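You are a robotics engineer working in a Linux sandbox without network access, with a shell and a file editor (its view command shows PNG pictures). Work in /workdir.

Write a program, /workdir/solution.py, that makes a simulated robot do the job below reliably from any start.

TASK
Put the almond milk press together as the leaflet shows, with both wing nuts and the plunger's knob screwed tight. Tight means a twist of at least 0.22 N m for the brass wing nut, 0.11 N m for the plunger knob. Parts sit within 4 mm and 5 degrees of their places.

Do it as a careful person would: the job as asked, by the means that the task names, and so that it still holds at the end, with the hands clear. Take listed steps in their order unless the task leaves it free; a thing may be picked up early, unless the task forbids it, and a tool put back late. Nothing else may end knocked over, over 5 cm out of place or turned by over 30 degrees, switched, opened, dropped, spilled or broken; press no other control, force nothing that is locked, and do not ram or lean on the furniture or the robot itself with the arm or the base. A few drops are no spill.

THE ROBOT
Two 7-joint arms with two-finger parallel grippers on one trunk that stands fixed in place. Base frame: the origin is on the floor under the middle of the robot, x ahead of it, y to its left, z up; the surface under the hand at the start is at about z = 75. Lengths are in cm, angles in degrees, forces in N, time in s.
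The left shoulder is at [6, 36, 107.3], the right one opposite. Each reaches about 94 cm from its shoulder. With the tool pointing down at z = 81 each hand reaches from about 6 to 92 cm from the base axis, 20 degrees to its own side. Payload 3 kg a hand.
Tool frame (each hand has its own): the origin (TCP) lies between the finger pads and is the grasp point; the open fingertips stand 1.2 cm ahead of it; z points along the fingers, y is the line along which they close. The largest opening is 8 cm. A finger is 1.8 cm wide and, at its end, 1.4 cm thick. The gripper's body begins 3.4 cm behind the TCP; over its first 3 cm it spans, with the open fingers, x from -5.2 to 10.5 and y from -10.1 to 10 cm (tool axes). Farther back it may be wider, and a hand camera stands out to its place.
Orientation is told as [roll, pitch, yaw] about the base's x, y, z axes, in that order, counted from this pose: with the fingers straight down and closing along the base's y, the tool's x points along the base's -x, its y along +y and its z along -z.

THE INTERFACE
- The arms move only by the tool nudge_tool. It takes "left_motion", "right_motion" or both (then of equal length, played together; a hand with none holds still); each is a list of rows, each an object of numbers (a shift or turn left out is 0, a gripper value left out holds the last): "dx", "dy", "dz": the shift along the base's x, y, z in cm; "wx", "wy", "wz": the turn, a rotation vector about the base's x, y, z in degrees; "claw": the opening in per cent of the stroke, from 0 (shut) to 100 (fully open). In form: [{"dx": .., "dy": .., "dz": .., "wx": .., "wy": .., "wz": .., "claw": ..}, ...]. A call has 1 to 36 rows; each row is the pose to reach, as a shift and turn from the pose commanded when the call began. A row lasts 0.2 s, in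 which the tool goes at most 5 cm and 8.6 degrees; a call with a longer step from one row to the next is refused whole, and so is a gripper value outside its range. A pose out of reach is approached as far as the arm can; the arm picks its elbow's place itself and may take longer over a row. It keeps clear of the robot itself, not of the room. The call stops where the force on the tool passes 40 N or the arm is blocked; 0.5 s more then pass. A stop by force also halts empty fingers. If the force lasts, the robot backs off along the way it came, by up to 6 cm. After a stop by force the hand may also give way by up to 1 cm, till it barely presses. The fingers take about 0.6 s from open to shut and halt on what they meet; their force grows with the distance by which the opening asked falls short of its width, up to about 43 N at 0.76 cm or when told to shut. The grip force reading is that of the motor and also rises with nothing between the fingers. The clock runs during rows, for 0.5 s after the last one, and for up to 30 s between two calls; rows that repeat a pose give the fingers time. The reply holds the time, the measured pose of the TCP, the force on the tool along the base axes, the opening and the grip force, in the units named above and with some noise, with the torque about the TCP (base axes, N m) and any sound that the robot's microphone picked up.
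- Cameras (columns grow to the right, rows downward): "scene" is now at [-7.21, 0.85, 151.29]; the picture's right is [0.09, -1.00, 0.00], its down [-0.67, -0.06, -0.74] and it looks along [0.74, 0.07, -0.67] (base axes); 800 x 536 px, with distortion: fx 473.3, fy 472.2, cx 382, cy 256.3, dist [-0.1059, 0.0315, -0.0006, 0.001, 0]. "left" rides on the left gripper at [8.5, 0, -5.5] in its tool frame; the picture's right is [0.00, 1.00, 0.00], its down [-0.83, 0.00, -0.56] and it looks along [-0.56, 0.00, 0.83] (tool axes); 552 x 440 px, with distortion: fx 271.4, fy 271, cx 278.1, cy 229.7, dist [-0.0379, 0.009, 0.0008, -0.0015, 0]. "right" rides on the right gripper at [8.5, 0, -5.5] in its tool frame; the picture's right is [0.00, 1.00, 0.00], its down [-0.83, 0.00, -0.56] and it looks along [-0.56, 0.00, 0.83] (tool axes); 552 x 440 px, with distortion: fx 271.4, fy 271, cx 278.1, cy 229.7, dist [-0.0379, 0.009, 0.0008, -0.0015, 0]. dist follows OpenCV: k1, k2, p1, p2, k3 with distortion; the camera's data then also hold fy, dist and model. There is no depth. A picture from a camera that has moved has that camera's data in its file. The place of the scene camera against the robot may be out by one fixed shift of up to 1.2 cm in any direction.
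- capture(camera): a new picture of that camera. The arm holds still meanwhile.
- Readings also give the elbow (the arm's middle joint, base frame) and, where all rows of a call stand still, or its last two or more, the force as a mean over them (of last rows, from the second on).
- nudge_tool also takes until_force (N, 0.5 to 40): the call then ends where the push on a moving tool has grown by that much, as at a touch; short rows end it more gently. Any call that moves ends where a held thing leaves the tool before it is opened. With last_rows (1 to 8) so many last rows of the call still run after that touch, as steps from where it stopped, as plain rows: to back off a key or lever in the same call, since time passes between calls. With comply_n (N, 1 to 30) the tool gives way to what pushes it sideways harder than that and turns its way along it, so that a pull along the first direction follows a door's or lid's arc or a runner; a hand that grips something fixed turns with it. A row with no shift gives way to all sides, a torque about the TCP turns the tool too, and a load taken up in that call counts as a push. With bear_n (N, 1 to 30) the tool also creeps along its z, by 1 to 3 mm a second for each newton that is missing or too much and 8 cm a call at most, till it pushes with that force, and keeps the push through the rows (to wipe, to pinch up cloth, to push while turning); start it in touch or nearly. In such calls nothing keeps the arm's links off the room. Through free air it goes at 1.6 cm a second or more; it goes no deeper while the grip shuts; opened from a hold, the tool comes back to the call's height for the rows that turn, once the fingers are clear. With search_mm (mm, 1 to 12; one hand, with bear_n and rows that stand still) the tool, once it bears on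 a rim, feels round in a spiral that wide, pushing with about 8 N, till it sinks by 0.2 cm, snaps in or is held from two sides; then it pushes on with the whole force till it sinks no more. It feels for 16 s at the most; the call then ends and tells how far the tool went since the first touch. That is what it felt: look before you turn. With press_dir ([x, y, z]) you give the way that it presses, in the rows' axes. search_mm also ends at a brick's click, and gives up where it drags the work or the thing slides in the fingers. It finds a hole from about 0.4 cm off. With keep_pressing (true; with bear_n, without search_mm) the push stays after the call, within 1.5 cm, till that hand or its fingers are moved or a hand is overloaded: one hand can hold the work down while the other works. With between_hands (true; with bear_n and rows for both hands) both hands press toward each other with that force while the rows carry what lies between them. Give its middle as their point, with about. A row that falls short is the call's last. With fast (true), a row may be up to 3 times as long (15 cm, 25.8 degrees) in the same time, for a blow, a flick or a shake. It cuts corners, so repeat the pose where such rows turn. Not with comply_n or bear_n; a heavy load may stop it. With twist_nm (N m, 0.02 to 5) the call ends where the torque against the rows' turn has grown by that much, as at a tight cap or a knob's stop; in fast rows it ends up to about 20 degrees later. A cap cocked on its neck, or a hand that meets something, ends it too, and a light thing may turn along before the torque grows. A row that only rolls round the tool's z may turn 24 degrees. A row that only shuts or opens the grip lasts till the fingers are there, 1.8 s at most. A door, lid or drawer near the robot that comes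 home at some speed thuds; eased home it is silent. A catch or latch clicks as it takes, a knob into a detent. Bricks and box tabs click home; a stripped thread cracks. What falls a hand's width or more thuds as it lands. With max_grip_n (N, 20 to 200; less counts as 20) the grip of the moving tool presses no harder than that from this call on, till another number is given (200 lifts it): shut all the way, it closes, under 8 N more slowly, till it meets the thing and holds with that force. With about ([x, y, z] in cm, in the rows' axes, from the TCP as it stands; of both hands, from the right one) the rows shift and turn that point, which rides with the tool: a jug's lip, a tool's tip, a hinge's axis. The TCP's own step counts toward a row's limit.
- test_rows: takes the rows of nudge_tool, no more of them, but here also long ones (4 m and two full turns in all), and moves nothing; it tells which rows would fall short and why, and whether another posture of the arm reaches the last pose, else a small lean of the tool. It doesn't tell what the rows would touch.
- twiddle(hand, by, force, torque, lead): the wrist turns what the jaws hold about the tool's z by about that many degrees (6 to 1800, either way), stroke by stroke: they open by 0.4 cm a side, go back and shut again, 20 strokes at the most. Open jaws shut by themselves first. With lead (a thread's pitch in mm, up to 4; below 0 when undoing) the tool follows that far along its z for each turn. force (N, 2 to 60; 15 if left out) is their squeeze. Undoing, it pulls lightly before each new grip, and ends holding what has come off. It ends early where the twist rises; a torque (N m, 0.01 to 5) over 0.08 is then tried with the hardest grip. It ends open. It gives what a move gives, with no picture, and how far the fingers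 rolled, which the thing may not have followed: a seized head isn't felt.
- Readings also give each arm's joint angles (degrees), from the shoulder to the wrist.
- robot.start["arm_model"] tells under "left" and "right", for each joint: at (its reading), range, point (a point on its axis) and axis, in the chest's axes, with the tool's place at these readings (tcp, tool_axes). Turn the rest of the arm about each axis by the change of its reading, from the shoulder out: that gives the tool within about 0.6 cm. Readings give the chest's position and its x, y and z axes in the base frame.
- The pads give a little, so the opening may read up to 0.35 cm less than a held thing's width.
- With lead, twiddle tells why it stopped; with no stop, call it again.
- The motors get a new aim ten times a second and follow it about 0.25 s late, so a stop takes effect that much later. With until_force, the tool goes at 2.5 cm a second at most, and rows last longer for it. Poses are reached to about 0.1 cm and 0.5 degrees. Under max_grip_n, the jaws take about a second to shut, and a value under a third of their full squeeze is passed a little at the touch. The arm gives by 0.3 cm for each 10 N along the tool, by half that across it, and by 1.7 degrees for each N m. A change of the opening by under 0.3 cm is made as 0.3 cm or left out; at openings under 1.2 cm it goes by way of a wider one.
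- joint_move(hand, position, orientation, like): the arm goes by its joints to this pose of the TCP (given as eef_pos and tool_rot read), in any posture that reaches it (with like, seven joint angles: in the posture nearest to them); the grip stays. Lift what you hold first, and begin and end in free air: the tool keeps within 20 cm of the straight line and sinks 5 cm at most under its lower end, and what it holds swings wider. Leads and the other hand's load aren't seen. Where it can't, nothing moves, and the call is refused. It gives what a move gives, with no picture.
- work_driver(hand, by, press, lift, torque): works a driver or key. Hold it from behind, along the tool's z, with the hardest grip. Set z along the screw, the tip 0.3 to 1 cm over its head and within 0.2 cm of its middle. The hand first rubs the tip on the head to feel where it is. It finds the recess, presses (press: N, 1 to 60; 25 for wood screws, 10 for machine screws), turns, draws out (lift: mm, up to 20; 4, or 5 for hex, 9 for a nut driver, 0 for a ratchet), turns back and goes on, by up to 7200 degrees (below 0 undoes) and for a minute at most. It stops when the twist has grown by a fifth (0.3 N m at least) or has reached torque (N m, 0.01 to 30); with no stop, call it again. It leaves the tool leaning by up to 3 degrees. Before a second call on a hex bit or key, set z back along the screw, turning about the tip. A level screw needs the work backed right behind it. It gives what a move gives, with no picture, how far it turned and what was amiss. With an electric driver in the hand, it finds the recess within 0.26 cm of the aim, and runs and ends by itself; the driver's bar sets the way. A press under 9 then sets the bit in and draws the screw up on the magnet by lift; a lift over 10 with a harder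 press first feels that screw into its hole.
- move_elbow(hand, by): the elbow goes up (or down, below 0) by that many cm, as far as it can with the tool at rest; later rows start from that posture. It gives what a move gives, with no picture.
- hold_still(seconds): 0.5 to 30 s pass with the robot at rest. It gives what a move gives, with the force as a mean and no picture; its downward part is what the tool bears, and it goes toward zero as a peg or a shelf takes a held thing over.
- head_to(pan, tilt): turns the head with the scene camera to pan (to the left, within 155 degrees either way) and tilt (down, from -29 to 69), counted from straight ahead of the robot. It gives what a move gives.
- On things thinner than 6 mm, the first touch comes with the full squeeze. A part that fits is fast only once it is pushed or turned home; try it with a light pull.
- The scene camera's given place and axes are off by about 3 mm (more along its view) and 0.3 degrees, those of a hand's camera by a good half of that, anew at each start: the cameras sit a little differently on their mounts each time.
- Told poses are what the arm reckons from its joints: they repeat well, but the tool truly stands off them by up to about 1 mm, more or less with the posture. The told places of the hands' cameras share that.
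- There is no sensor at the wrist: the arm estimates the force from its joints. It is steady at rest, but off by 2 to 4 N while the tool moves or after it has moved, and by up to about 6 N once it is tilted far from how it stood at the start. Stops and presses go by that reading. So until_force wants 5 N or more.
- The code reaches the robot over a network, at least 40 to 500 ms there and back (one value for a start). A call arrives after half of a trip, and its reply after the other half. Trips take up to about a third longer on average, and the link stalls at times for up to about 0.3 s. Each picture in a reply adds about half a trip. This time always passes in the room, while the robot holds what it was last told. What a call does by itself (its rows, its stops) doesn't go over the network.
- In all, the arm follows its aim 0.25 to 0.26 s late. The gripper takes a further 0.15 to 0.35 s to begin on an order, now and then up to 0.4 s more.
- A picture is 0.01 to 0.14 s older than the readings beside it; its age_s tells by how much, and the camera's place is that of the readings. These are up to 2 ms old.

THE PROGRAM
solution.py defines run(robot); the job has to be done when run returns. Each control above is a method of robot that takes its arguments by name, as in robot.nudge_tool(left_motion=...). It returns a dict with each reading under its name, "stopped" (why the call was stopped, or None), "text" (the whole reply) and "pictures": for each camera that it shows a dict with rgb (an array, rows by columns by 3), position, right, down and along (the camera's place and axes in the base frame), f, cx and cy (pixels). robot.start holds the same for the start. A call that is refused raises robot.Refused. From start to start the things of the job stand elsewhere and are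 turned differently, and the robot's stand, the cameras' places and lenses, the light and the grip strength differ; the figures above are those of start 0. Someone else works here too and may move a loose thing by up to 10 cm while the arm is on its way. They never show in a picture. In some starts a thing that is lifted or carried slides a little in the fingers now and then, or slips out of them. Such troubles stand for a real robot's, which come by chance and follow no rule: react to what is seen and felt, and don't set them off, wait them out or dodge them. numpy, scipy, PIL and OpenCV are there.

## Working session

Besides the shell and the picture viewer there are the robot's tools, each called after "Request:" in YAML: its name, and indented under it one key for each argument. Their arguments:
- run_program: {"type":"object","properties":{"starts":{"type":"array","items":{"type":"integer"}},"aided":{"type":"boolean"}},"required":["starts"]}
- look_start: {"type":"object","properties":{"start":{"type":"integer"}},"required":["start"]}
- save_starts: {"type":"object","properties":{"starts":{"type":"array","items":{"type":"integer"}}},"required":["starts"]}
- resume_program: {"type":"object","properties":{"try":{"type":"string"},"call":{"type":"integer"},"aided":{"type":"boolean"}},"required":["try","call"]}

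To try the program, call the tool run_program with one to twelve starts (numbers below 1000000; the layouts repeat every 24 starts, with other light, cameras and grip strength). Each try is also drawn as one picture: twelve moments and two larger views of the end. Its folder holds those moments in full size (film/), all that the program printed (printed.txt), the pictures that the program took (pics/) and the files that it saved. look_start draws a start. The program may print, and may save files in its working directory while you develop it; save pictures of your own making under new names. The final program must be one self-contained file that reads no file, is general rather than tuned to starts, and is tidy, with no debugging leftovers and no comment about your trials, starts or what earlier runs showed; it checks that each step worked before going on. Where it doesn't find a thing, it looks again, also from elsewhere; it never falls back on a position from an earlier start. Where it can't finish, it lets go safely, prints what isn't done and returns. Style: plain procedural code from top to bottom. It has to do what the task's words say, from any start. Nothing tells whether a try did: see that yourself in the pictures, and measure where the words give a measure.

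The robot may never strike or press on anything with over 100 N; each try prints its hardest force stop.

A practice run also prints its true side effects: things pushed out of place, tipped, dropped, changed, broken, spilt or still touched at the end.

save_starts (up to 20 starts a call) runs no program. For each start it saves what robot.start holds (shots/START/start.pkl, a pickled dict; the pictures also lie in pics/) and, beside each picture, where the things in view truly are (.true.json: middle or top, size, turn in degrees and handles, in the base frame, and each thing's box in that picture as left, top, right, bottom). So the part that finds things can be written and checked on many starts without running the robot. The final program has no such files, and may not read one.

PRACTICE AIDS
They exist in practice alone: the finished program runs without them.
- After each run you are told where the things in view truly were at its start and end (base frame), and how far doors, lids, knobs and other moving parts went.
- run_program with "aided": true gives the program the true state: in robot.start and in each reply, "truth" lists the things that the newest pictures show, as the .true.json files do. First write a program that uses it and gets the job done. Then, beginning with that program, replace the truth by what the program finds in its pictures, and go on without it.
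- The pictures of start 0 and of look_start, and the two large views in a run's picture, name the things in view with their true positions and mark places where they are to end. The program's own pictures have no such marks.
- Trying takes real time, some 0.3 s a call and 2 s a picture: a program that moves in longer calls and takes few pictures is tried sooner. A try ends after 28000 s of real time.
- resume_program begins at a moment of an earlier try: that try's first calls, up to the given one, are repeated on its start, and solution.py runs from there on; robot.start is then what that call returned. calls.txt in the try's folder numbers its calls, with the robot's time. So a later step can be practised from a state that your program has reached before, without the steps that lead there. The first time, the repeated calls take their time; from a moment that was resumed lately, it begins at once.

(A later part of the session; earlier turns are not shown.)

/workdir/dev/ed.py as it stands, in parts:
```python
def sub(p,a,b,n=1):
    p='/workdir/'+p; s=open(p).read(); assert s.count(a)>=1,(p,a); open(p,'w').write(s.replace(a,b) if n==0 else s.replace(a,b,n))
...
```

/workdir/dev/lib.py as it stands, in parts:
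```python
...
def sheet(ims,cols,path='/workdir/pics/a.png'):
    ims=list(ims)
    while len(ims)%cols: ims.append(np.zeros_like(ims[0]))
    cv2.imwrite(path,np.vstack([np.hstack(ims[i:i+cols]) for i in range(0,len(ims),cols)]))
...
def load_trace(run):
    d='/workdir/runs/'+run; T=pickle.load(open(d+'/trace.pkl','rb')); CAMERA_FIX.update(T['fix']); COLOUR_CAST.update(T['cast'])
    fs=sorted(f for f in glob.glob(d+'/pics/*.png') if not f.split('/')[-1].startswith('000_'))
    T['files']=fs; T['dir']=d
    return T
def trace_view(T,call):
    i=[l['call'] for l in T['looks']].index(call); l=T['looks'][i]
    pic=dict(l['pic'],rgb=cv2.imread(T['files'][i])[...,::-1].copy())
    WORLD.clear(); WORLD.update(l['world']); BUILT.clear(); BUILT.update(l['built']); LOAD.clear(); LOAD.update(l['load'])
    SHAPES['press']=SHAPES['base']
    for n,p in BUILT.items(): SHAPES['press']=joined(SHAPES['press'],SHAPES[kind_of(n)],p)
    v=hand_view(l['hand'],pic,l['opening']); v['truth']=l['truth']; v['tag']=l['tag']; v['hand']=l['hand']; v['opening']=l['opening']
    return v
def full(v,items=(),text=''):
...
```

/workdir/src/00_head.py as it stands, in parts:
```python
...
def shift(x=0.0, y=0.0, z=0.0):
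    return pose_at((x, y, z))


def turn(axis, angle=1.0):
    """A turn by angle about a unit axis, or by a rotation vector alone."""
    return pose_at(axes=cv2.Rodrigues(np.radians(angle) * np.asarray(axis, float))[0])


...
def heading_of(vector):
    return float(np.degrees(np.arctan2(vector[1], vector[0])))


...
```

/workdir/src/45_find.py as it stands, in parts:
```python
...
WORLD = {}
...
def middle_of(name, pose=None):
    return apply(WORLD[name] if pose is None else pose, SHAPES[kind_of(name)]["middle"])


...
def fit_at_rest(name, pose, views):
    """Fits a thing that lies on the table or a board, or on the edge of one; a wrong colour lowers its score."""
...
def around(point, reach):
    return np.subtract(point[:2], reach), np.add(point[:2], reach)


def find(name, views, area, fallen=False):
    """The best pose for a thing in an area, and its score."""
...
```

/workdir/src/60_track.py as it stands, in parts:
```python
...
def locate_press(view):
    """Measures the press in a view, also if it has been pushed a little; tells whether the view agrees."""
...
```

```bash
cd /workdir; cat src/70_job.py; cat dev/trace.py dev/build.sh dev/mk.sh dev/tr.sh
```

```text
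# ---------------------------------------------------------------- taking parts and putting them in

# The height over the table at which each part comes to rest; for nuts and knob, before they are screwed on.
SEAT_HEIGHT = dict(bowl=2.2, stand=2.6, disc=3.8, cylinder=4.0, plunger=4.0, sleeve=2.2, crossbar=15.0, nut=17.35, knob=20.4)
ROD_TOP = 20.75

# How far above that height a part may seem to stop and still be down; where it catches it stops higher.
STOPS_SHORT = dict(disc=0.3, cylinder=0.3, nut=0.33, knob=0.25)
SITS_IN = dict(disc="stand", cylinder="stand", plunger="cylinder", knob="crossbar")

# The parts that are built in, with their poses in the frame of the press.
BUILT = {}


def seat_of(name):
    """A part's place in the frame of the press. Of two alike, the one further left takes the left post."""
    kind = kind_of(name)
    if kind not in ("sleeve", "nut"):
        return shift(*BUILT.get(SITS_IN.get(kind), np.eye(4))[:2, 3], SEAT_HEIGHT[kind])
    twin = kind + (" 2" if name.endswith("1") else " 1")
    side = -BUILT[twin][0, 3] if twin in BUILT else (WORLD[name][1, 3] - WORLD[twin][1, 3]) * WORLD["press"][1, 0]
    return shift(np.copysign(POST_X, side), 0, SEAT_HEIGHT[kind])


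def look_closely(robot, name):
    """Measures a part from above, from two sides."""
    place, hand = middle_of(name), HANDS[int(middle_of(name)[1] < 0)]
    views = [view for side in (-6, 6) if (view := look_from_above(robot, hand, place + side * Y, TABLE + 24))]
    if not views or not locate(name, views):
        search(robot, name)


def get_ready(robot, name, seat, aside):
    """Brings an open hand over a part and measures the part; gives the hand, its grasp and the goals that this serves."""
    near, spare_goals, measured = {}, None, False
    for _ in range(8):
        goals = [] if aside else [seat_goal(name, seat)]
        cost, hand, tool, served = best_pick(name, goals, near)
        if cost > DETOUR + 4:
            spare_goals = stopovers(name, seat) if spare_goals is None else spare_goals
            cost, hand, tool, served = best_pick(name, goals + spare_goals, near)
        if hand is None:
            look_closely(robot, name)
            measured = False
            continue
        above = shift(z=PEEK) @ tool
        if measured and hand in near and is_near(tool_pose(hand), above, 2, 15):
            return hand, tool, served
        near, measured = {hand: above}, False
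        down = cross_over(robot, hand, above, OPENING[kind_of(name)])
        if down is None:
            continue
        views = [look(robot, hand)]
        if notice_changes(views[0]):
            spare_goals = None
            continue
        if len(down) > 1:
            if follow(robot, hand, down):
                continue
            views.append(look(robot, hand))
        measured = locate(name, views if kind_of(name) in ("nut", "knob") else views[-1:])
        if not measured:
            search(robot, name)
    raise Stuck(f"found no way to take the {name}")


def take(robot, name, seat, aside):
    """Picks a part up; gives the goals that its grip serves, or None if the grasp failed."""
    hand, tool, goals = get_ready(robot, name, seat, aside)
    if not move_exactly(robot, hand, shift(z=1.0 + 0.6 * PEEK) @ tool):
        return None
    if feel_down(robot, hand, 1.0 + 0.6 * PEEK, 0.4) > 0.4:
        rise(robot, hand, PEEK)
        return None
    set_jaws(robot, hand, 0)
    if not holds_something(hand):
        set_jaws(robot, hand, OPENING[kind_of(name)])
        rise(robot, hand, PEEK)
        return None
    if kind_of(name) == "sleeve" and tilt_of(WORLD[name]) < 10:
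        WORLD["peg " + name] = WORLD[name]
    LOAD.update(name=name, hand=hand, grip=inverse(tool_pose(hand)) @ WORLD[name])
    rise(robot, hand, PEEK, 0.8)
    if holds_something(hand):
        measure_load(look(robot, hand))
    return goals


def still_held():
    """Whether the part is still in the fingers; if not, it is taken to be under where it was last."""
    if LOAD and not holds_something(LOAD["hand"]):
        WORLD[LOAD["name"]] = tool_pose(LOAD["hand"]) @ LOAD["grip"]
        LOAD.clear()
    return bool(LOAD)


def let_go(robot):
    name, hand = LOAD["name"], LOAD["hand"]
    WORLD[name] = tool_pose(hand) @ LOAD["grip"]
    LOAD.clear()
    set_jaws(robot, hand, OPENING[kind_of(name)])
    rise(robot, hand, PEEK)


def best_goal(goals):
    """Of some goals, the one that suits the grip best, and the tool pose there; or None."""
    name, hand, choices = LOAD["name"], LOAD["hand"], [(np.inf, None, None)]
    for goal in goals:
        turns = goal["turns"]
        if tilt_of(goal["pose"]) > 40:
            turns = [inverse(goal["pose"]) @ turned_about(goal["pose"], turn(goal["pose"][:3, 2], angle), goal["pose"][:3, 3])
                     for angle in range(0, 360, 15 if kind_of(name) == "knob" else 180)]
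        tools, costs = best_tool_poses(hand, name, dict(goal, turns=np.array(turns)), inverse(LOAD["grip"])[None])
        choices.append((costs[0], goal, tools[0]))
    return min(choices, key=lambda choice: choice[0])[1:]


def set_aside(robot, tool):
    """Sets the held part down on a board."""
    hand = LOAD["hand"]
    if travel(robot, hand, shift(z=2.5) @ tool) and still_held():
        feel_down(robot, hand, 3.6, 0.2)
        let_go(robot)


def tool_for(seat):
    """The tool pose, nearest to the present one, that has the held part in its seat, or on the rod if that was measured."""
    if "rod" in LOAD:
        seat = pose_at(LOAD["rod"] + seat[2, 3] * Z)
    part = tool_pose(LOAD["hand"]) @ LOAD["grip"]
    place = WORLD["press"] @ seat @ shift(z=EARLY.get(kind_of(LOAD["name"]), 0))
    if LOAD["name"] == "crossbar":
        axes = place @ turn(Z, 180 * (part[:3, 0] @ place[:3, 0] < 0))
    else:
        axes = aligning(part[:3, 2], Z) @ part
    return pose_at(place[:3, 3], axes[:3, :3]) @ inverse(LOAD["grip"])


def measure_rod(view):
    """Notes where the tip of the plunger's rod stands in the frame of the press."""
    expected = WORLD["press"] @ shift(*BUILT.get("crossbar", BUILT["plunger"])[:2, 3], ROD_TOP)
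    load = [(kind_of(LOAD["name"]), WORLD[LOAD["name"]])]
    pose, score = fit("tip", expected, [view], load, (5, 3, 2, 1.5), (0.2, 0.2, 0.003, 0.02, 0.02, 0.02))
    LOAD["rod"] = apply(inverse(WORLD["press"]), (pose if score > SURE else expected)[:3, 3]) * (1, 1, 0)


def hover(robot, seat, tool):
    """Brings the held part over its seat, looking at both from high up first; tells whether it got there."""
    name, hand = LOAD["name"], LOAD["hand"]
    above = shift(z=RISE[kind_of(name)]) @ tool
    # The crossbar would hide the press from the camera, so it stops beside it.
    beside = 8 * np.copysign(1, -tool[0, 1]) * tool[:3, 1] * (name == "crossbar")
    down = cross_over(robot, hand, shift(*(beside + 2 * Z)) @ above)
    if down is None or not still_held():
        return False
    view = look(robot, hand)
    measure_load(view)
    if notice_changes(view, [name]):
        return False
    if not locate_press(view):
        search(robot, "press")
        return False
    if name in ("crossbar", "knob"):
        measure_rod(view)
    target = shift(z=RISE[kind_of(name)]) @ tool_for(seat)
    if not is_near(target, above, 1.5, 8):
        return False
    stopped = follow(robot, hand, line_between(tool_pose(hand), shift(z=0.8) @ target, 2.0))
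    return not stopped and feel_down(robot, hand, 0.8) < 0.3 and still_held()


def line_up(robot, seat):
    """Lines the hovering part up by sight; tells whether that worked."""
    name, hand = LOAD["name"], LOAD["hand"]
    for _ in range(3):
        view = look(robot, hand)
        if not measure_load(view):
            return False
        if name != "crossbar":
            locate_press(view)
        target = shift(z=RISE[kind_of(name)]) @ tool_for(seat)
        if not move_exactly(robot, hand, target):
            return False
        if is_near(view["tool"], target, 0.5, 3):
            return True
    return False


def insert(robot, seat):
    """Lowers the lined-up part, feeling for the way in where it catches; tells whether it is to be let go."""
    name, hand = LOAD["name"], LOAD["hand"]
    kind, start = kind_of(name), tool_pose(hand)
    floor = start[2, 3] - RISE[kind]
    # The crossbar takes the rod first, and then draws it over till the posts line up too.
    if name == "crossbar" and feel_down(robot, hand, 2.8) < 0.2:
        LOAD.pop("rod")
        move(robot, hand, at_height(tool_for(seat), tool_pose(hand)[2, 3]), 0.2)
    for searches_left in range(3 if name == "crossbar" else 1, -1, -1):
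        feel_down(robot, hand, tool_pose(hand)[2, 3] - floor + 0.4, 0.3 if RISE[kind] < 5 else 0.45)
        short = tool_pose(hand)[2, 3] - floor
        if (0.1 if kind in SCREWED else STOPS_SHORT.get(kind, 0.5)) < short < 0.9:
            short = feel_down(robot, hand, short + 0.5, 0.1, 15) - 0.5
        if short < STOPS_SHORT.get(kind, 0.5) or not holds_something(hand):
            return True
        if searches_left:
            command(robot, "nudge_tool", **{hand + "_motion": [{"dx": 0}] * 3}, bear_n=10, search_mm=3, press_dir=[0, 0, -1])
    # A part that won't come off again is better let go and looked at than pulled.
    return bool(move(robot, hand, at_height(tool_pose(hand), start[2, 3] + 1), 0.4, until_force=9))


def check_seated(robot, hand, name, seat):
    """Looks at a part that was just let go; tells whether it sits in its place."""
    view = look(robot, hand)
    locate_press(view)
    upright = pose_at(apply(WORLD["press"], seat[:3, 3]), (aligning(WORLD[name][:3, 2], Z) @ WORLD[name])[:3, :3])
    pose, score = fit_among(name, upright, [view], (0.5, 0.5, 0.02, 3, 3, 10), (6, 4, 2.5, 1.5))
    if score < SURE:
        perched = best_of([fit_among(name, shift(z=0.5) @ upright @ turn(Z, heading) @ turn(X, tilt), [view],
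                                     (0.5, 0.5, 0.3, 8, 8, 20), (8, 5, 3, 1.5))
                           for tilt in (0, 10) for heading in range(0, 360, 45)])
        pose, score = perched if perched[1] > score + 0.1 else (pose, score)
    WORLD[name] = pose
    off = np.linalg.norm(pose[:3, 3] - apply(WORLD["press"], seat[:3, 3]))
    return score > SEEN and off < 0.4 and tilt_of(pose) < (10 if kind_of(name) in SCREWED else 4)


def carry(robot, name, seat, aside=False):
    """Takes a part once, to its seat or else to a board; tells whether it is seated."""
    goals = take(robot, name, seat, aside)
    hand = LOAD.get("hand")
    for attempt in range(7):
        if not still_held():
            break
        goal, tool = best_goal([seat_goal(name, seat) if goal["final"] else goal for goal in goals])
        if goal is None or attempt == 4:
            goals = stopovers(name, seat)
        elif not goal["final"]:
            set_aside(robot, tool)
            if not LOAD:
                return False
        elif hover(robot, seat, tool) and line_up(robot, seat) and insert(robot, seat):
            let_go(robot)
            return check_seated(robot, hand, name, seat)
    if LOAD:
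        raise Stuck(f"the {name} could not be put down")
    if goals is not None:
        search(robot, name)
    return False


def join_to_press(name, seat):
    """From now on the part is looked for, and steered round, as a piece of the press."""
    local = inverse(WORLD["press"]) @ WORLD.pop(name)
    offset = np.clip(local[:2, 3] - seat[:2, 3], -0.3, 0.3) * (kind_of(name) not in ("sleeve", "crossbar", "nut", "knob"))
    BUILT[name] = shift(*offset) @ seat @ turn(Z, heading_of(local[:3, 0]) * (name != "crossbar"))
    SHAPES["press"] = joined(SHAPES["press"], SHAPES[kind_of(name)], BUILT[name])


def build_in(robot, name):
    kind, seat = kind_of(name), seat_of(name)
    for _ in range(7):
        if carry(robot, name, seat) and (kind not in SCREWED or screw_on(robot, name, seat)):
            join_to_press(name, shift(z=-SCREWED.get(kind, 0)) @ seat)
            return
    raise Stuck(f"the {name} would not go into its place")


def clear_ahead(robot):
    """Moves small parts away that would be hard to reach beside the finished press."""
    for name in [name for name in ("nut 1", "nut 2", "knob") if name in WORLD]:
        if np.linalg.norm(middle_of(name)[:2] - WORLD["press"][:2, 3]) > 22:
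            continue
        cost_now, world, press = taking_cost(name), dict(WORLD), SHAPES["press"]
        for other in PARTS[:PARTS.index("crossbar") + 1]:
            if other in world:
                sides = (-POST_X, POST_X) if kind_of(other) == "sleeve" else (0,)
                for x in sides:
                    SHAPES["press"] = joined(SHAPES["press"], SHAPES[kind_of(other)], shift(x, 0, SEAT_HEIGHT[kind_of(other)]))
                del WORLD[other]
        cost_then = taking_cost(name)
        WORLD.update(world)
        SHAPES["press"] = press
        if cost_then > max(cost_now + 1.5, 5):
            carry(robot, name, seat_of(name), aside=True)


def draw_nearer(robot):
    """Draws the base toward the robot by its posts, if the hands could not turn the nuts and the knob where it stands."""
    def strain_at(press):
        return max(turning_hand(place)[1] for place in apply(press, [(POST_X, 0, 23), (-POST_X, 0, 23), (0, 0, 27)]))

    pull = next((pull for pull in (0, 2, 3) if strain_at(shift(-pull) @ WORLD["press"]) < 0.8), 4)
    wanted = shift(-pull) @ WORLD["press"]
    for x in (POST_X, -POST_X) if pull else ():
        top = (x, 0, POST_TOP - 1.8)
        hand = turning_hand(apply(WORLD["press"], top))[0]
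        tools = pose_at(apply(WORLD["press"], top)) @ np.array([grip for grip, _ in grasps((0, 0, 0), X, -Z, LEANS)])
        costs = pose_costs(hand, tools, 3.0, PEEK)
        tool = tools[costs.argmin()]
        if np.isinf(costs.min()) or not travel(robot, hand, shift(z=PEEK) @ tool, 3.0) or not locate_press(look(robot, hand)):
            continue
        if move_exactly(robot, hand, shift(*(apply(WORLD["press"], top) - apply(tool, 0.35 * Z))) @ shift(z=PEEK) @ tool):
            if feel_down(robot, hand, PEEK, 0.5) < 0.4:
                set_jaws(robot, hand, 0)
                drawn = apply(wanted, top) - apply(WORLD["press"], top)
                move(robot, hand, shift(*drawn) @ tool_pose(hand), 0.3, until_force=25)
                WORLD["press"] = shift(*drawn / 2) @ WORLD["press"]
            set_jaws(robot, hand, 3.0)
            rise(robot, hand, 2 * PEEK)
            pose, score = find("press", [look(robot, hand)], around(middle_of("press"), 5))
            note("press", pose) if score > SURE else search(robot, "press")


# ================================================================ practice tracing (not part of the final program)
import pickle, time, traceback
np.set_printoptions(suppress=True, precision=2, linewidth=200)
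TR = dict(calls=0, truth=[], looks=[], states=[], depth=0, out=[])
TRUE = {'press base':'press','milk bowl':'bowl','white sieve stand':'stand','sieve disc':'disc','perforated cylinder':'cylinder','plunger':'plunger','walnut crossbar':'crossbar','black spacer sleeve':'sleeve','plunger knob':'knob','brass wing nut':'nut'}
def say(*a):
    line='%4d %6.1f %s'%(TR['calls'], READING.get('time_s',0), ' '*TR['depth'])+' '.join(str(x) for x in a)
    with open('trace.txt','a') as f: f.write(line+'\n')
def err(name):
    if name not in WORLD: return ''
    k=kind_of(name); c=apply(WORLD[name],SHAPES['base' if k=='press' else k]['middle'])
    ts=[t for t in TR['truth'] if TRUE.get(t['name'])==k]
    s='%s@%s t%.0f'%(name,c.round(1),tilt_of(WORLD[name]))
    if ts:
        t=min(ts,key=lambda t:np.linalg.norm(c-t['centre'])); s+=' e%s T%d'%((c-t['centre']).round(2),t['tilt'])
    return s
_command=command
def command(robot,name,**a):
    r=_command(robot,name,**a); TR['calls']+=1
    h='left' if 'left_motion' in a else 'right'
    sounds=[l for l in r['text'].split('\n') if any(w in l for w in ('sound','heard','thud','crack','click'))]
    if (r['stopped'] and ('until_force' not in a or 'grown' not in r['stopped'])) or sounds or 'search_mm' in a:
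        say('  !',h,{k:v for k,v in a.items() if 'motion' not in k},(r['stopped'] or '')[:150],sounds,'F',r[h+'_ft_force'],'z',r[h+'_eef_pos'][2])
    return r
def look(robot,hand):
    r=robot.capture(camera=hand); TR['calls']+=1; picture=r['pictures'][hand]
    view=hand_view(hand,picture,opening_of(hand)); READING_BIAS[hand].append(offset_between(read_pose(hand),view['tool']))
    TR['truth']=r.get('truth') or []
    TR['looks'].append(dict(call=TR['calls'],hand=hand,pic={k:v for k,v in picture.items() if k!='rgb'},opening=opening_of(hand),truth=TR['truth'],world=dict(WORLD),built=dict(BUILT),load=dict(LOAD),tag=traceback.extract_stack(limit=2)[0].name))
    return view
def traced(name,show):
    f=globals()[name]
    def g(*a,**k):
        TR['depth']+=1
        try: r=f(*a,**k)
        finally: TR['depth']-=1
        s=show(r,*a,**k)
        if s is not None: say(name,s)
        return r
    globals()[name]=g
def tool_text(h,T): 
    p=posture(h,T[None]); return '%s %s slant %.0f span %.0f swing %.0f bend %.0f roll %.0f'%(h,T[:3,3].round(1),180-tilt_of(T),p['span'][0],p['swing'][0],p['bend'][0],p['roll'][0])
def keep(r,*a,**k): TR['score']=r[1]
_best_of=best_of
def best_of(results):
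    r=_best_of(results); TR['score']=r[1]; return r
traced('fit_among',keep); traced('fit_at_rest',keep)
sc=lambda: 's%.2f'%TR.get('score',0)
traced('find',lambda r,n,v,area,fallen=False: '%s s%.2f %s t%s'%(n,r[1],middle_of(n,r[0]).round(1),round(tilt_of(r[0]))) if r[0] is not None else n+' none')
traced('locate',lambda r,n,v: '%s %s %s'%(r,sc(),err(n)))
traced('locate_press',lambda r,v: '%s %s %s yaw %.1f'%(r,sc(),err('press'),heading_of(WORLD['press'][:3,0])))
traced('measure_load',lambda r,v: '%s %s w%.2f %s grip %s'%(r,sc(),opening_of(LOAD['hand']),err(LOAD['name']),np.r_[apply(LOAD['grip'],SHAPES[kind_of(LOAD['name'])]['middle']),LOAD['grip'][:3,2]].round(2)))
traced('measure_rod',lambda r,v: LOAD['rod'].round(2))
traced('notice_changes',lambda r,*a: r or None)
traced('best_pick',lambda r,n,g,near: '%s cost %.1f %s goals %d'%(n,r[0],tool_text(r[1],r[2]) if r[1] else '-',len(r[3])))
traced('best_goal',lambda r,g: 'final %s %s'%(r[0]['final'],tool_text(LOAD['hand'],r[1])) if r[0] else 'none')
traced('route',lambda r,h,*a: 'spare %.1f'%r[0] if r[0]<0 else None)
traced('cross_over',lambda r,robot,h,goal,*a: 'FAILED at %s for %s'%(tool_text(h,tool_pose(h)),tool_text(h,goal)) if r is None else None)
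traced('move_exactly',lambda r,robot,h,T: None if r else 'FAILED %s'%offset_between(tool_pose(h),T))
traced('feel_down',lambda r,robot,h,d,*a: 'of %.2f short %.2f F%s %s'%(d,r,READING[h+'_ft_force'],'stop' if READING['stopped'] else '') if READING['stopped'] or d>5 else None)
traced('check_seated',lambda r,robot,h,n,seat: '%s %s %s off %s'%(r,sc(),err(n),(inverse(WORLD['press']@seat)@WORLD[n])[:3,3].round(2)))
traced('measure_on_press',lambda r,robot,h,n,seat: '%s %s %s z %.2f'%(r,sc(),err(n),WORLD[n][2,3]))
traced('roll',lambda r,robot,h,angle,*a,**k: '%.0f %s Mz %.2f g %.1f w %.2f Fz %.1f z %.2f'%(angle,'STOP' if r else '',twist_of(h),READING[h+'_gripper_force'],opening_of(h),READING[h+'_ft_force'][2],tool_pose(h)[2,3]) if angle<0 else None)
for n in ('take','hover','line_up','insert','set_aside','search','pull_nut_tight','screw_on','draw_nearer'):
    traced(n,lambda r,*a,n=n: ('-> %s'%(r if n!='take' else r is not None)) if n not in('take','hover','line_up') or not r else None)
_build_in=build_in
def dump(): pickle.dump(dict(looks=TR['looks'],states=TR['states'],fix=CAMERA_FIX,cast=COLOUR_CAST),open('trace.pkl','wb'))
def checkpoint(tag): TR['states'].append(dict(tag=tag,call=TR['calls'],world=dict(WORLD),built=dict(BUILT),bias={h:list(READING_BIAS[h][-6:]) for h in HANDS})); dump()
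def build_in(robot,name):
    say('=====',name); checkpoint(name); _build_in(robot,name)
_screw_on=screw_on
def screw_on(robot,name,seat):
    checkpoint('screw '+name); return _screw_on(robot,name,seat)
_run=run
def run(robot):
    try:
        if 'RESUME' not in globals(): return _run(robot)
        s,fix,cast=pickle.loads(RESUME); READING.update(robot.start); CAMERA_FIX.update(fix); COLOUR_CAST.update(cast); READING_BIAS.update(s['bias']); WORLD.update(s['world']); BUILT.update(s['built']); TR['calls']=s['call']
        SHAPES['press']=SHAPES['base']; WORLD['press'][2,3]=75
        for n,p in BUILT.items(): SHAPES['press']=joined(SHAPES['press'],SHAPES[kind_of(n)],p)
        if 'trial' in globals(): return trial(robot)
        for name in PARTS:
            if name not in BUILT: build_in(robot,name)
        clear_hands(robot)
    except Stuck as e:
        say('STUCK',e); clear_hands(robot)
    except Exception:
        say(traceback.format_exc()); raise
    finally: dump()
#!/bin/bash
# build.sh [extra file]: concatenates the sources (and a trial script) into solution.py
cat /workdir/src/*.py "$@" > /workdir/solution.py
#!/bin/bash
# mk.sh RUN TAG [files]: builds a trial that resumes at RUN's checkpoint TAG; prints the call number
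run=$1; tag=$2; shift; shift
/workdir/dev/build.sh /workdir/dev/trace.py "$@"
python3 - "$run" "$tag" <<'P'
import glob,pickle,sys
d=sorted(glob.glob('/workdir/runs/'+sys.argv[1]))[-1]; T=pickle.load(open(d+'/trace.pkl','rb'))
s=[s for s in T['states'] if s['tag']==sys.argv[2]][0]
open('/workdir/solution.py','a').write('RESUME='+repr(pickle.dumps((s,T['fix'],T['cast'])))+'\n'); print(d,'call',s['call'])
P
#!/bin/bash
# tr.sh run from-call to-call
awk -v a=${2:-0} -v b=${3:-99999} '$1>=a && $1<=b' /workdir/runs/$1/trace.txt | grep -v "changed by as much as was asked" | sed 's/; the commanded pose[^[]*//; s/  */ /g; s/\[ /[/g; s/ \]/]/g' | cut -c1-${4:-170}
```

```bash
cd /workdir; cat dev/lib.py dev/ed.py; ls dev runs
```

```text
import glob,pickle,json,sys,time
for f in sorted(glob.glob('/workdir/src/*.py')): exec(compile(open(f).read(),f,'exec'))
np.set_printoptions(suppress=True,precision=3,linewidth=160)
def told_pose(pic):
    A=np.array([pic['right'],pic['down'],pic['along']],float).T
    return pose_at(pic['position'],Rotation.from_matrix(A).as_matrix())
def sheet(ims,cols,path='/workdir/pics/a.png'):
    ims=list(ims)
    while len(ims)%cols: ims.append(np.zeros_like(ims[0]))
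    cv2.imwrite(path,np.vstack([np.hstack(ims[i:i+cols]) for i in range(0,len(ims),cols)]))
def overlay(view,items,size=440,others=(),half=None,text='',flip=True,draw=True):
    pts=np.vstack([to_pixels(view,apply(p,SHAPES[k]['edges'][::3,:3])) for k,p in items[:1]])
    c=(pts.min(0)+pts.max(0))/2; half=half or max(12,(pts.max(0)-pts.min(0)).max()*0.6)
    s=size/(2*half)*(-1 if flip and view['rgb'].shape[1]<700 else 1)
    M=np.array([[s,0,size/2-s*c[0]],[0,s,size/2-s*c[1]]])
    im=cv2.warpAffine(np.ascontiguousarray(view['rgb'][...,::-1]),M,(size,size),flags=cv2.INTER_CUBIC)
    for k,p in items if draw else ():
        e=seen_edges(k,p,view,others)
        if not len(e): continue
        sup=edge_support(view,p,e)
        for u,q in zip((to_pixels(view,apply(p,e[:,:3]))-c)*s+size/2,sup):
            cv2.circle(im,(int(u[0]*16),int(u[1]*16)),18,(0,255,0) if q>.5 else (0,0,255),-1,cv2.LINE_AA,4)
    cv2.putText(im,text,(3,14),0,0.5,(255,0,0),1,cv2.LINE_AA)
    return im
def true_pose(kind,c,yaw=0,lying=False):
    R=turn(Z,yaw)@(turn(X,90) if lying else np.eye(4))
    return pose_at(c)@R@pose_at(-SHAPES[kind]['middle'])
def load_log(run):
    d=sorted(glob.glob(f'/workdir/runs/{run}*'))[-1]
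    L=pickle.load(open(d+'/log.pkl','rb')); a,b=pickle.load(open(d+'/fix.pkl','rb')); CAMERA_FIX.update(a)
    for e in L: e['view']=hand_view(e['hand'],e['pic'],e['opening']) if e['hand']!='scene' else make_view(e['pic'],e['pose'])
    return L
def raw(e,size=None):
    im=np.ascontiguousarray(e['pic']['rgb'][::-1,::-1,::-1] if e['hand']!='scene' else e['pic']['rgb'][...,::-1])
    im=cv2.resize(im,size or (552,440),interpolation=cv2.INTER_CUBIC); cv2.putText(im,e['tag'],(3,14),0,.5,(0,0,255),1); return im
def load_run(d):
    L=pickle.load(open(d+'/log.pkl','rb')); a,b=pickle.load(open(d+'/fix.pkl','rb'))[:2]; CAMERA_FIX.update(a)
    for e in L[::-1]:
        if e['hand']!='scene': COLOUR_CAST[e['hand']]=colour_cast(e['pic']['rgb'])
    for e in L: e['view']=hand_view(e['hand'],e['pic'],e['opening']) if e['hand']!='scene' else make_view(e['pic'],e['pose'])
    return L
NAMES={'press base':'base','milk bowl':'bowl','white sieve stand':'stand','sieve disc':'disc','perforated cylinder':'cylinder','plunger':'plunger','walnut crossbar':'crossbar','black spacer sleeve':'sleeve','plunger knob':'knob','brass wing nut':'nut','drying board':'board','press leaflet':'leaflet'}
def truths(L):
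    out=[]
    for e in L:
        for t in e['truth'] or []:
            if t['name'] in NAMES and not any(o['name']==t['name'] and np.linalg.norm(np.subtract(o['centre'],t['centre']))<1.5 for o in out): out.append(dict(t,kind=NAMES[t['name']]))
    return out
def flat_pose(t): return shift(t['centre'][0],t['centre'][1],t['foot_top_z'][0])@turn(Z,t['yaw'])
def load_trace(run):
    d='/workdir/runs/'+run; T=pickle.load(open(d+'/trace.pkl','rb')); CAMERA_FIX.update(T['fix']); COLOUR_CAST.update(T['cast'])
    fs=sorted(f for f in glob.glob(d+'/pics/*.png') if not f.split('/')[-1].startswith('000_'))
    T['files']=fs; T['dir']=d
    return T
def trace_view(T,call):
    i=[l['call'] for l in T['looks']].index(call); l=T['looks'][i]
    pic=dict(l['pic'],rgb=cv2.imread(T['files'][i])[...,::-1].copy())
    WORLD.clear(); WORLD.update(l['world']); BUILT.clear(); BUILT.update(l['built']); LOAD.clear(); LOAD.update(l['load'])
    SHAPES['press']=SHAPES['base']
    for n,p in BUILT.items(): SHAPES['press']=joined(SHAPES['press'],SHAPES[kind_of(n)],p)
    v=hand_view(l['hand'],pic,l['opening']); v['truth']=l['truth']; v['tag']=l['tag']; v['hand']=l['hand']; v['opening']=l['opening']
    return v
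def full(v,items=(),text=''):
    im=np.ascontiguousarray(v['rgb'][...,::-1])
    for k,p in items:
        e=seen_edges(k,p,v)
        if not len(e): continue
        for u,q in zip(to_pixels(v,apply(p,e[:,:3])),edge_support(v,p,e)):
            cv2.circle(im,(int(u[0]*16),int(u[1]*16)),12,(0,255,0) if q>.5 else (0,0,255),-1,cv2.LINE_AA,4)
    if (v['pose'][:3,1]@Z)>0.3 or abs(v['tool'][2,2])>.7: im=np.ascontiguousarray(im[::-1,::-1])
    cv2.putText(im,text,(3,14),0,0.5,(255,0,0),1,cv2.LINE_AA); return im
def sub(p,a,b,n=1):
    p='/workdir/'+p; s=open(p).read(); assert s.count(a)>=1,(p,a); open(p,'w').write(s.replace(a,b) if n==0 else s.replace(a,b,n))
def between(p,a,b,new):
    p='/workdir/'+p; s=open(p).read(); i=s.index(a); j=s.index(b,i) if b else len(s); open(p,'w').write(s[:i]+new+s[j:])
dev:
base.py
build.sh
ed.py
geo.py
lib.py
mk.sh
ortho.py
t1.py
t10.py
t11.py
t12.py
t13.py
t2.py
t3.py
t4.py
t5.py
t6.py
t7.py
t8.py
t9.py
tr.sh
trace.py
truth.py
x0.py
x1.py
x2.py
x3.py
x4.py

runs:
002_start1
004_start6
005_start6
006_start6
007_start6
008_start6
009_start6
010_start6
011_start6
012_start6
013_start6
014_start6
015_start6
016_start0
016_start11
016_start14
016_start16
016_start17
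016_start18
016_start2
016_start21
016_start3
016_start4
016_start7
016_start8
017_start14
017_start17
017_start2
017_start6
018_start6
019_start6
```

```bash
cd /workdir/dev; ./tr.sh 019_start6 213 300 200; cat > t14.py <<'E'
from lib import *
T=load_trace('019_start6')
print([(l['call'],l['tag']) for l in T['looks']])
ims=[]
for c in (239,244,246):
    v=trace_view(T,c)
    t=[t for t in v['truth'] if t['name']=='press base']
    print(c,t and (t[0]['centre'],t[0]['yaw']), WORLD['press'][:3,3], heading_of(WORLD['press'][:3,0]), [ (n,middle_of(n).round(1)) for n in WORLD if n.startswith('nut')])
    P=shift(69.0,-1.2,75)@turn(Z,97)
    if P[:3,0]@WORLD['press'][:3,0]<0: P=P@turn(Z,180)
    r=fit_at_rest('press',P,[v]); print(r[1],r[0][:3,3],heading_of(r[0][:3,0]))
    ims+= [full(v,[('press',WORLD['press'])],str(c)),full(v,[('press',r[0])],'true')]
sheet(ims,2)
E
python3 t14.py
```

```text
 213 371.1 ===== nut 1
 213 371.1 best_pick nut 1 cost 4.3 left [50.6 -23. 76.3] slant 4 span 66 swing 5 bend 45 roll 72 goals 1
 217 377.9 find nut 1 s0.60 [51.2 -22.9 75.7] t90
 217 377.9 locate True s0.65 nut 1@[51.3 -22.8 75.6] t90 e[-0.04 0.07 -0.15] T90
 217 377.9 best_pick nut 1 cost 3.9 left [50.5 -23. 76.5] slant 12 span 65 swing 17 bend 42 roll 82 goals 1
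 224 388.6 measure_load True s0.77 w3.59 nut 1@[51.3 -22.8 79.7] t90 e[-0.05 0.07 -0.1] T90 grip [-0.53 0.01 0.94 0.98 -0.01 -0.21]
 224 388.6 best_goal final True left [69.3 -8.5 94.1] slant 78 span 65 swing 87 bend 74 roll -54
 227 396.8 measure_load True s0.64 w3.59 nut 1@[70.1 -8.1 100.] t0 e[-0.03 0.02 -0.03] T0 grip [-0.52 0.01 0.93 0.98 -0.01 -0.21]
 227 396.8 locate_press True s0.65 press@[69.9 -0.3 84.1] t0 e[0.01 0.02 0.06] T0 yaw 91.3
 230 399.9 measure_load True s0.64 w3.59 nut 1@[70.1 -8.1 94.6] t0 e[-0.05 0.03 -0.03] T1 grip [-0.5 0. 0.92 0.98 -0. -0.21]
 230 399.9 locate_press True s0.62 press@[69.9 -0.3 84.1] t0 e[0.01 -0.01 0.06] T0 yaw 91.5
 234 404.6 feel_down of 1.60 short 0.86 F[2.4, 0.0, 0.0] stop
 235 420.0 ! left {'bear_n': 10, 'search_mm': 2, 'press_dir': [0, 0, -1]} [] F [4.1, -5.2, 7.9] z 94.09
 236 421.3 feel_down of 0.36 short 0.36 F[4.1, -3.7, 1.6] stop
 236 421.3 insert -> True
 239 423.7 locate_press False s0.13 press@[69.9 -0.3 84.1] t0 e[0.91 0.89 0.06] T0 yaw 91.5
 239 423.7 check_seated False s0.15 nut 1@[70.2 -8.1 93.4] t0 e[0.09 0.79 -0.01] T0 off [-0.01 -0.08 0.]
 239 423.7 best_pick nut 1 cost 0.6 right [70.2 -8.1 94.6] slant 0 span 62 swing -0 bend 57 roll -4 goals 1
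 244 438.8 find press s0.33 [69.2 -1. 85.4] t0
 244 438.8 find nut 1 none
 246 449.8 find nut 1 none
 246 449.8 find nut 1 s0.32 [81.7 -4.6 76.2] t66
 246 449.8 locate False s0.32 nut 1@[70.2 -8.1 93.4] t0 e[0.09 0.79 -0.01] T0
 252 457.3 find nut 1 s0.26 [82. -2.8 75.8] t90
 268 478.3 find nut 1 none
 268 478.3 Traceback (most recent call last):
[(215, 'get_ready'), (217, 'get_ready'), (224, 'take'), (227, 'hover'), (230, 'line_up'), (239, 'check_seated'), (244, 'get_ready'), (246, 'get_ready'), (249, 'look_from_above'), (252, 'look_from_above'), (258, 'survey'), (259, 'survey'), (261, 'survey'), (262, 'survey'), (264, 'survey'), (265, 'survey'), (267, 'survey'), (268, 'survey')]
239 ([69.0, -1.2, 84.0], -83.0) [69.912 -0.31  75.   ] 91.51800308105491 [('nut 1', array([70. , -8.8, 93.3])), ('nut 2', array([52.8, 38.8, 75.7]))]
0.1513856752834404 [69.03  -1.135 75.   ] 96.90372866332316
244 ([69.0, -1.2, 84.0], -83.0) [69.912 -0.31  75.   ] 91.51800308105491 [('nut 1', array([70.2, -8.1, 93.4])), ('nut 2', array([52.8, 38.8, 75.7]))]
0.10694726595855081 [68.987 -1.224 75.   ] 97.2116632590632
246 ([69.0, -1.2, 84.0], -83.0) [69.912 -0.31  75.   ] 91.51800308105491 [('nut 1', array([70.2, -8.1, 93.4])), ('nut 2', array([52.8, 38.8, 75.7]))]
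0.08079882355949794 [69.023 -1.253 75.   ] 97.40014911824574
```

View /workdir/pics/a.png

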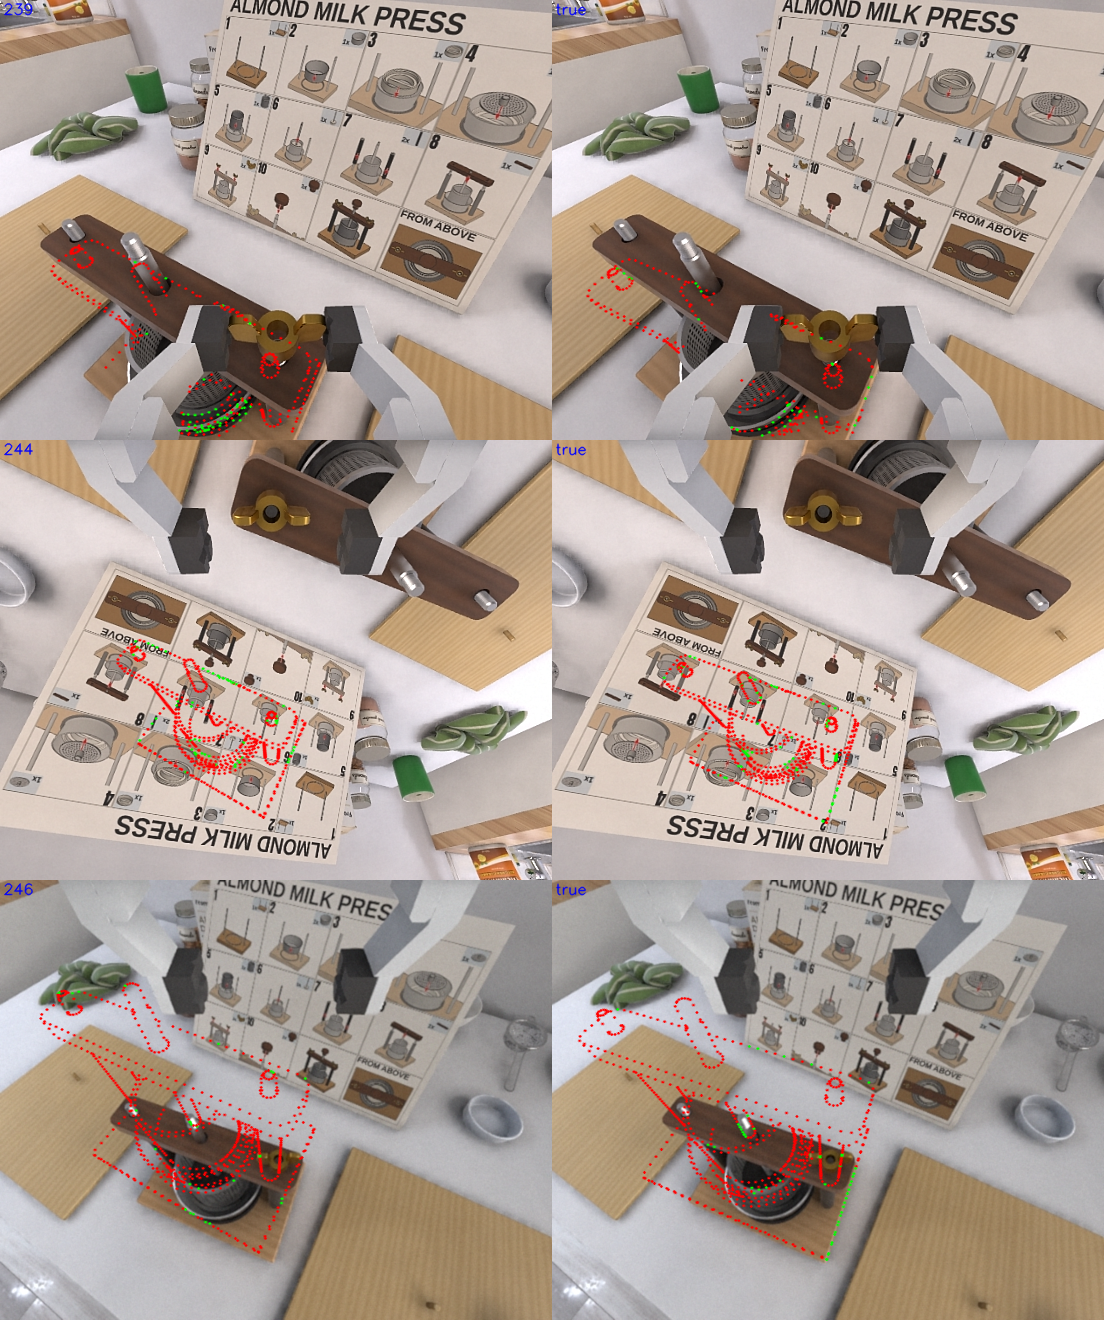

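```bash
cd /workdir/dev; ls ../runs/019_start6/pics | head -50 | tr '\n' ' '; python3 - <<'E'
from ed import *
sub('dev/lib.py',"    T['files']=fs;","    fs=fs[len(fs)-len(T['looks']):]\n    T['files']=fs;")
E
python3 t14.py; cat >> t14.py <<'E'
for c in (239,244,246):
    v=trace_view(T,c); t0=time.time(); r=locate_press(v); print(c,r,WORLD['press'][:3,3],heading_of(WORLD['press'][:3,0]),time.time()-t0)
    v=trace_view(T,c); t0=time.time(); r=find('press',[v],around(middle_of('press'),12)); print(c,r[1],r[0][:3,3],heading_of(r[0][:3,0]),time.time()-t0)
E
python3 t14.py | tail -6
```

```text
249_left.json 249_left.png 251_left.json 251_left.png 253_left.json 253_left.png 260_left.json 260_left.png 264_left.json 264_left.png 267_left.json 267_left.png 277_left.json 277_left.png 282_right.json 282_right.png 285_right.json 285_right.png 288_right.json 288_right.png 291_right.json 291_right.png 297_left.json 297_left.png 298_right.json 298_right.png 300_left.json 300_left.png 301_right.json 301_right.png 304_left.json 304_left.png 305_right.json 305_right.png 307_left.json 307_left.png 308_right.json 308_right.png [(215, 'get_ready'), (217, 'get_ready'), (224, 'take'), (227, 'hover'), (230, 'line_up'), (239, 'check_seated'), (244, 'get_ready'), (246, 'get_ready'), (249, 'look_from_above'), (252, 'look_from_above'), (258, 'survey'), (259, 'survey'), (261, 'survey'), (262, 'survey'), (264, 'survey'), (265, 'survey'), (267, 'survey'), (268, 'survey')]
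239 ([69.0, -1.2, 84.0], -83.0) [69.912 -0.31  75.   ] 91.51800308105491 [('nut 1', array([70. , -8.8, 93.3])), ('nut 2', array([52.8, 38.8, 75.7]))]
0.6238643124511595 [69.015 -1.064 75.   ] 97.62551440168956
244 ([69.0, -1.2, 84.0], -83.0) [69.912 -0.31  75.   ] 91.51800308105491 [('nut 1', array([70.2, -8.1, 93.4])), ('nut 2', array([52.8, 38.8, 75.7]))]
0.6226260169705062 [68.921 -1.131 75.   ] 97.65519896249636
246 ([69.0, -1.2, 84.0], -83.0) [69.912 -0.31  75.   ] 91.51800308105491 [('nut 1', array([70.2, -8.1, 93.4])), ('nut 2', array([52.8, 38.8, 75.7]))]
0.5828794106131181 [68.912 -1.167 75.   ] 97.44317197558628
239 True [69.025 -1.056 75.   ] 97.79618043568702 4.443780422210693
239 0.35811907906212487 [59.8   -3.876 75.   ] 4.1164203363624585 4.890966892242432
244 True [68.918 -1.121 75.   ] 97.65181387049506 5.063840627670288
244 0.6196887584370272 [68.922 -1.105 75.   ] 97.71198347897909 7.613503694534302
246 True [68.908 -1.166 75.   ] 97.42426161404427 4.986934661865234
246 0.5834756421877487 [68.891 -1.188 75.   ] 97.16483571828854 8.360663652420044
```

```bash
cd /workdir; dev/mk.sh 017_start6 "nut 1"
```

```text
/workdir/runs/017_start6 call 213
```

Request:
resume_program:
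  try: "017_start6"
  call: 213
  aided: true

```text
start 6: the program ran to its end; ended at 638 s after 102 calls; force stops 0; side effects: none; picture: runs/020_start6/film.png
truly, at the start (base frame, cm): press base middle [70.0, 0.0, 84.0], turned -90.0 degrees; milk bowl middle [75.6, 22.7, 78.2], turned -90.0 degrees; white sieve stand middle [55.4, 4.1, 76.0], turned 122.0 degrees; sieve disc middle [56.1, -39.3, 76.8], turned 148.0 degrees; perforated cylinder middle [82.2, -10.7, 78.7], turned -5.0 degrees; plunger middle [79.4, -34.0, 84.4], turned -44.0 degrees; walnut crossbar middle [68.8, 40.5, 76.8], turned 0.0 degrees; black spacer sleeve middle [71.8, 33.0, 82.4], turned -90.0 degrees; black spacer sleeve middle [68.3, -30.0, 82.4], turned -90.0 degrees; plunger knob middle [68.5, -39.7, 77.8], turned 23.0 degrees; brass wing nut middle [52.8, 38.8, 75.7], turned -58.0 degrees; brass wing nut middle [51.3, -22.9, 75.8], turned -74.0 degrees; drying board middle [68.8, 29.5, 76.5], turned -90.0 degrees; drying board middle [68.8, -29.5, 76.5], turned -90.0 degrees; lid middle [98.5, 27.5, 84.9], turned -75.0 degrees; press leaflet middle [99.1, -0.5, 88.3], turned -89.0 degrees
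truly, at the end (base frame, cm): press base middle [70.3, -0.2, 84.0], turned -92.0 degrees; milk bowl middle [70.4, -0.2, 79.4], turned -115.0 degrees; white sieve stand middle [70.4, 0.0, 78.6], turned 58.0 degrees; perforated cylinder middle [70.3, 0.0, 82.7], turned 24.0 degrees; plunger middle [70.3, -0.1, 87.4], turned -23.0 degrees; walnut crossbar middle [70.3, -0.2, 90.8], turned -91.0 degrees; black spacer sleeve middle [70.5, 7.6, 83.6], turned -166.0 degrees; black spacer sleeve middle [70.0, -7.9, 83.6], turned -93.0 degrees; plunger knob middle [68.5, -39.7, 77.8], turned 23.0 degrees; brass wing nut middle [60.9, 21.6, 76.7], turned -56.0 degrees; brass wing nut middle [70.0, -8.0, 92.6], turned 79.0 degrees
```

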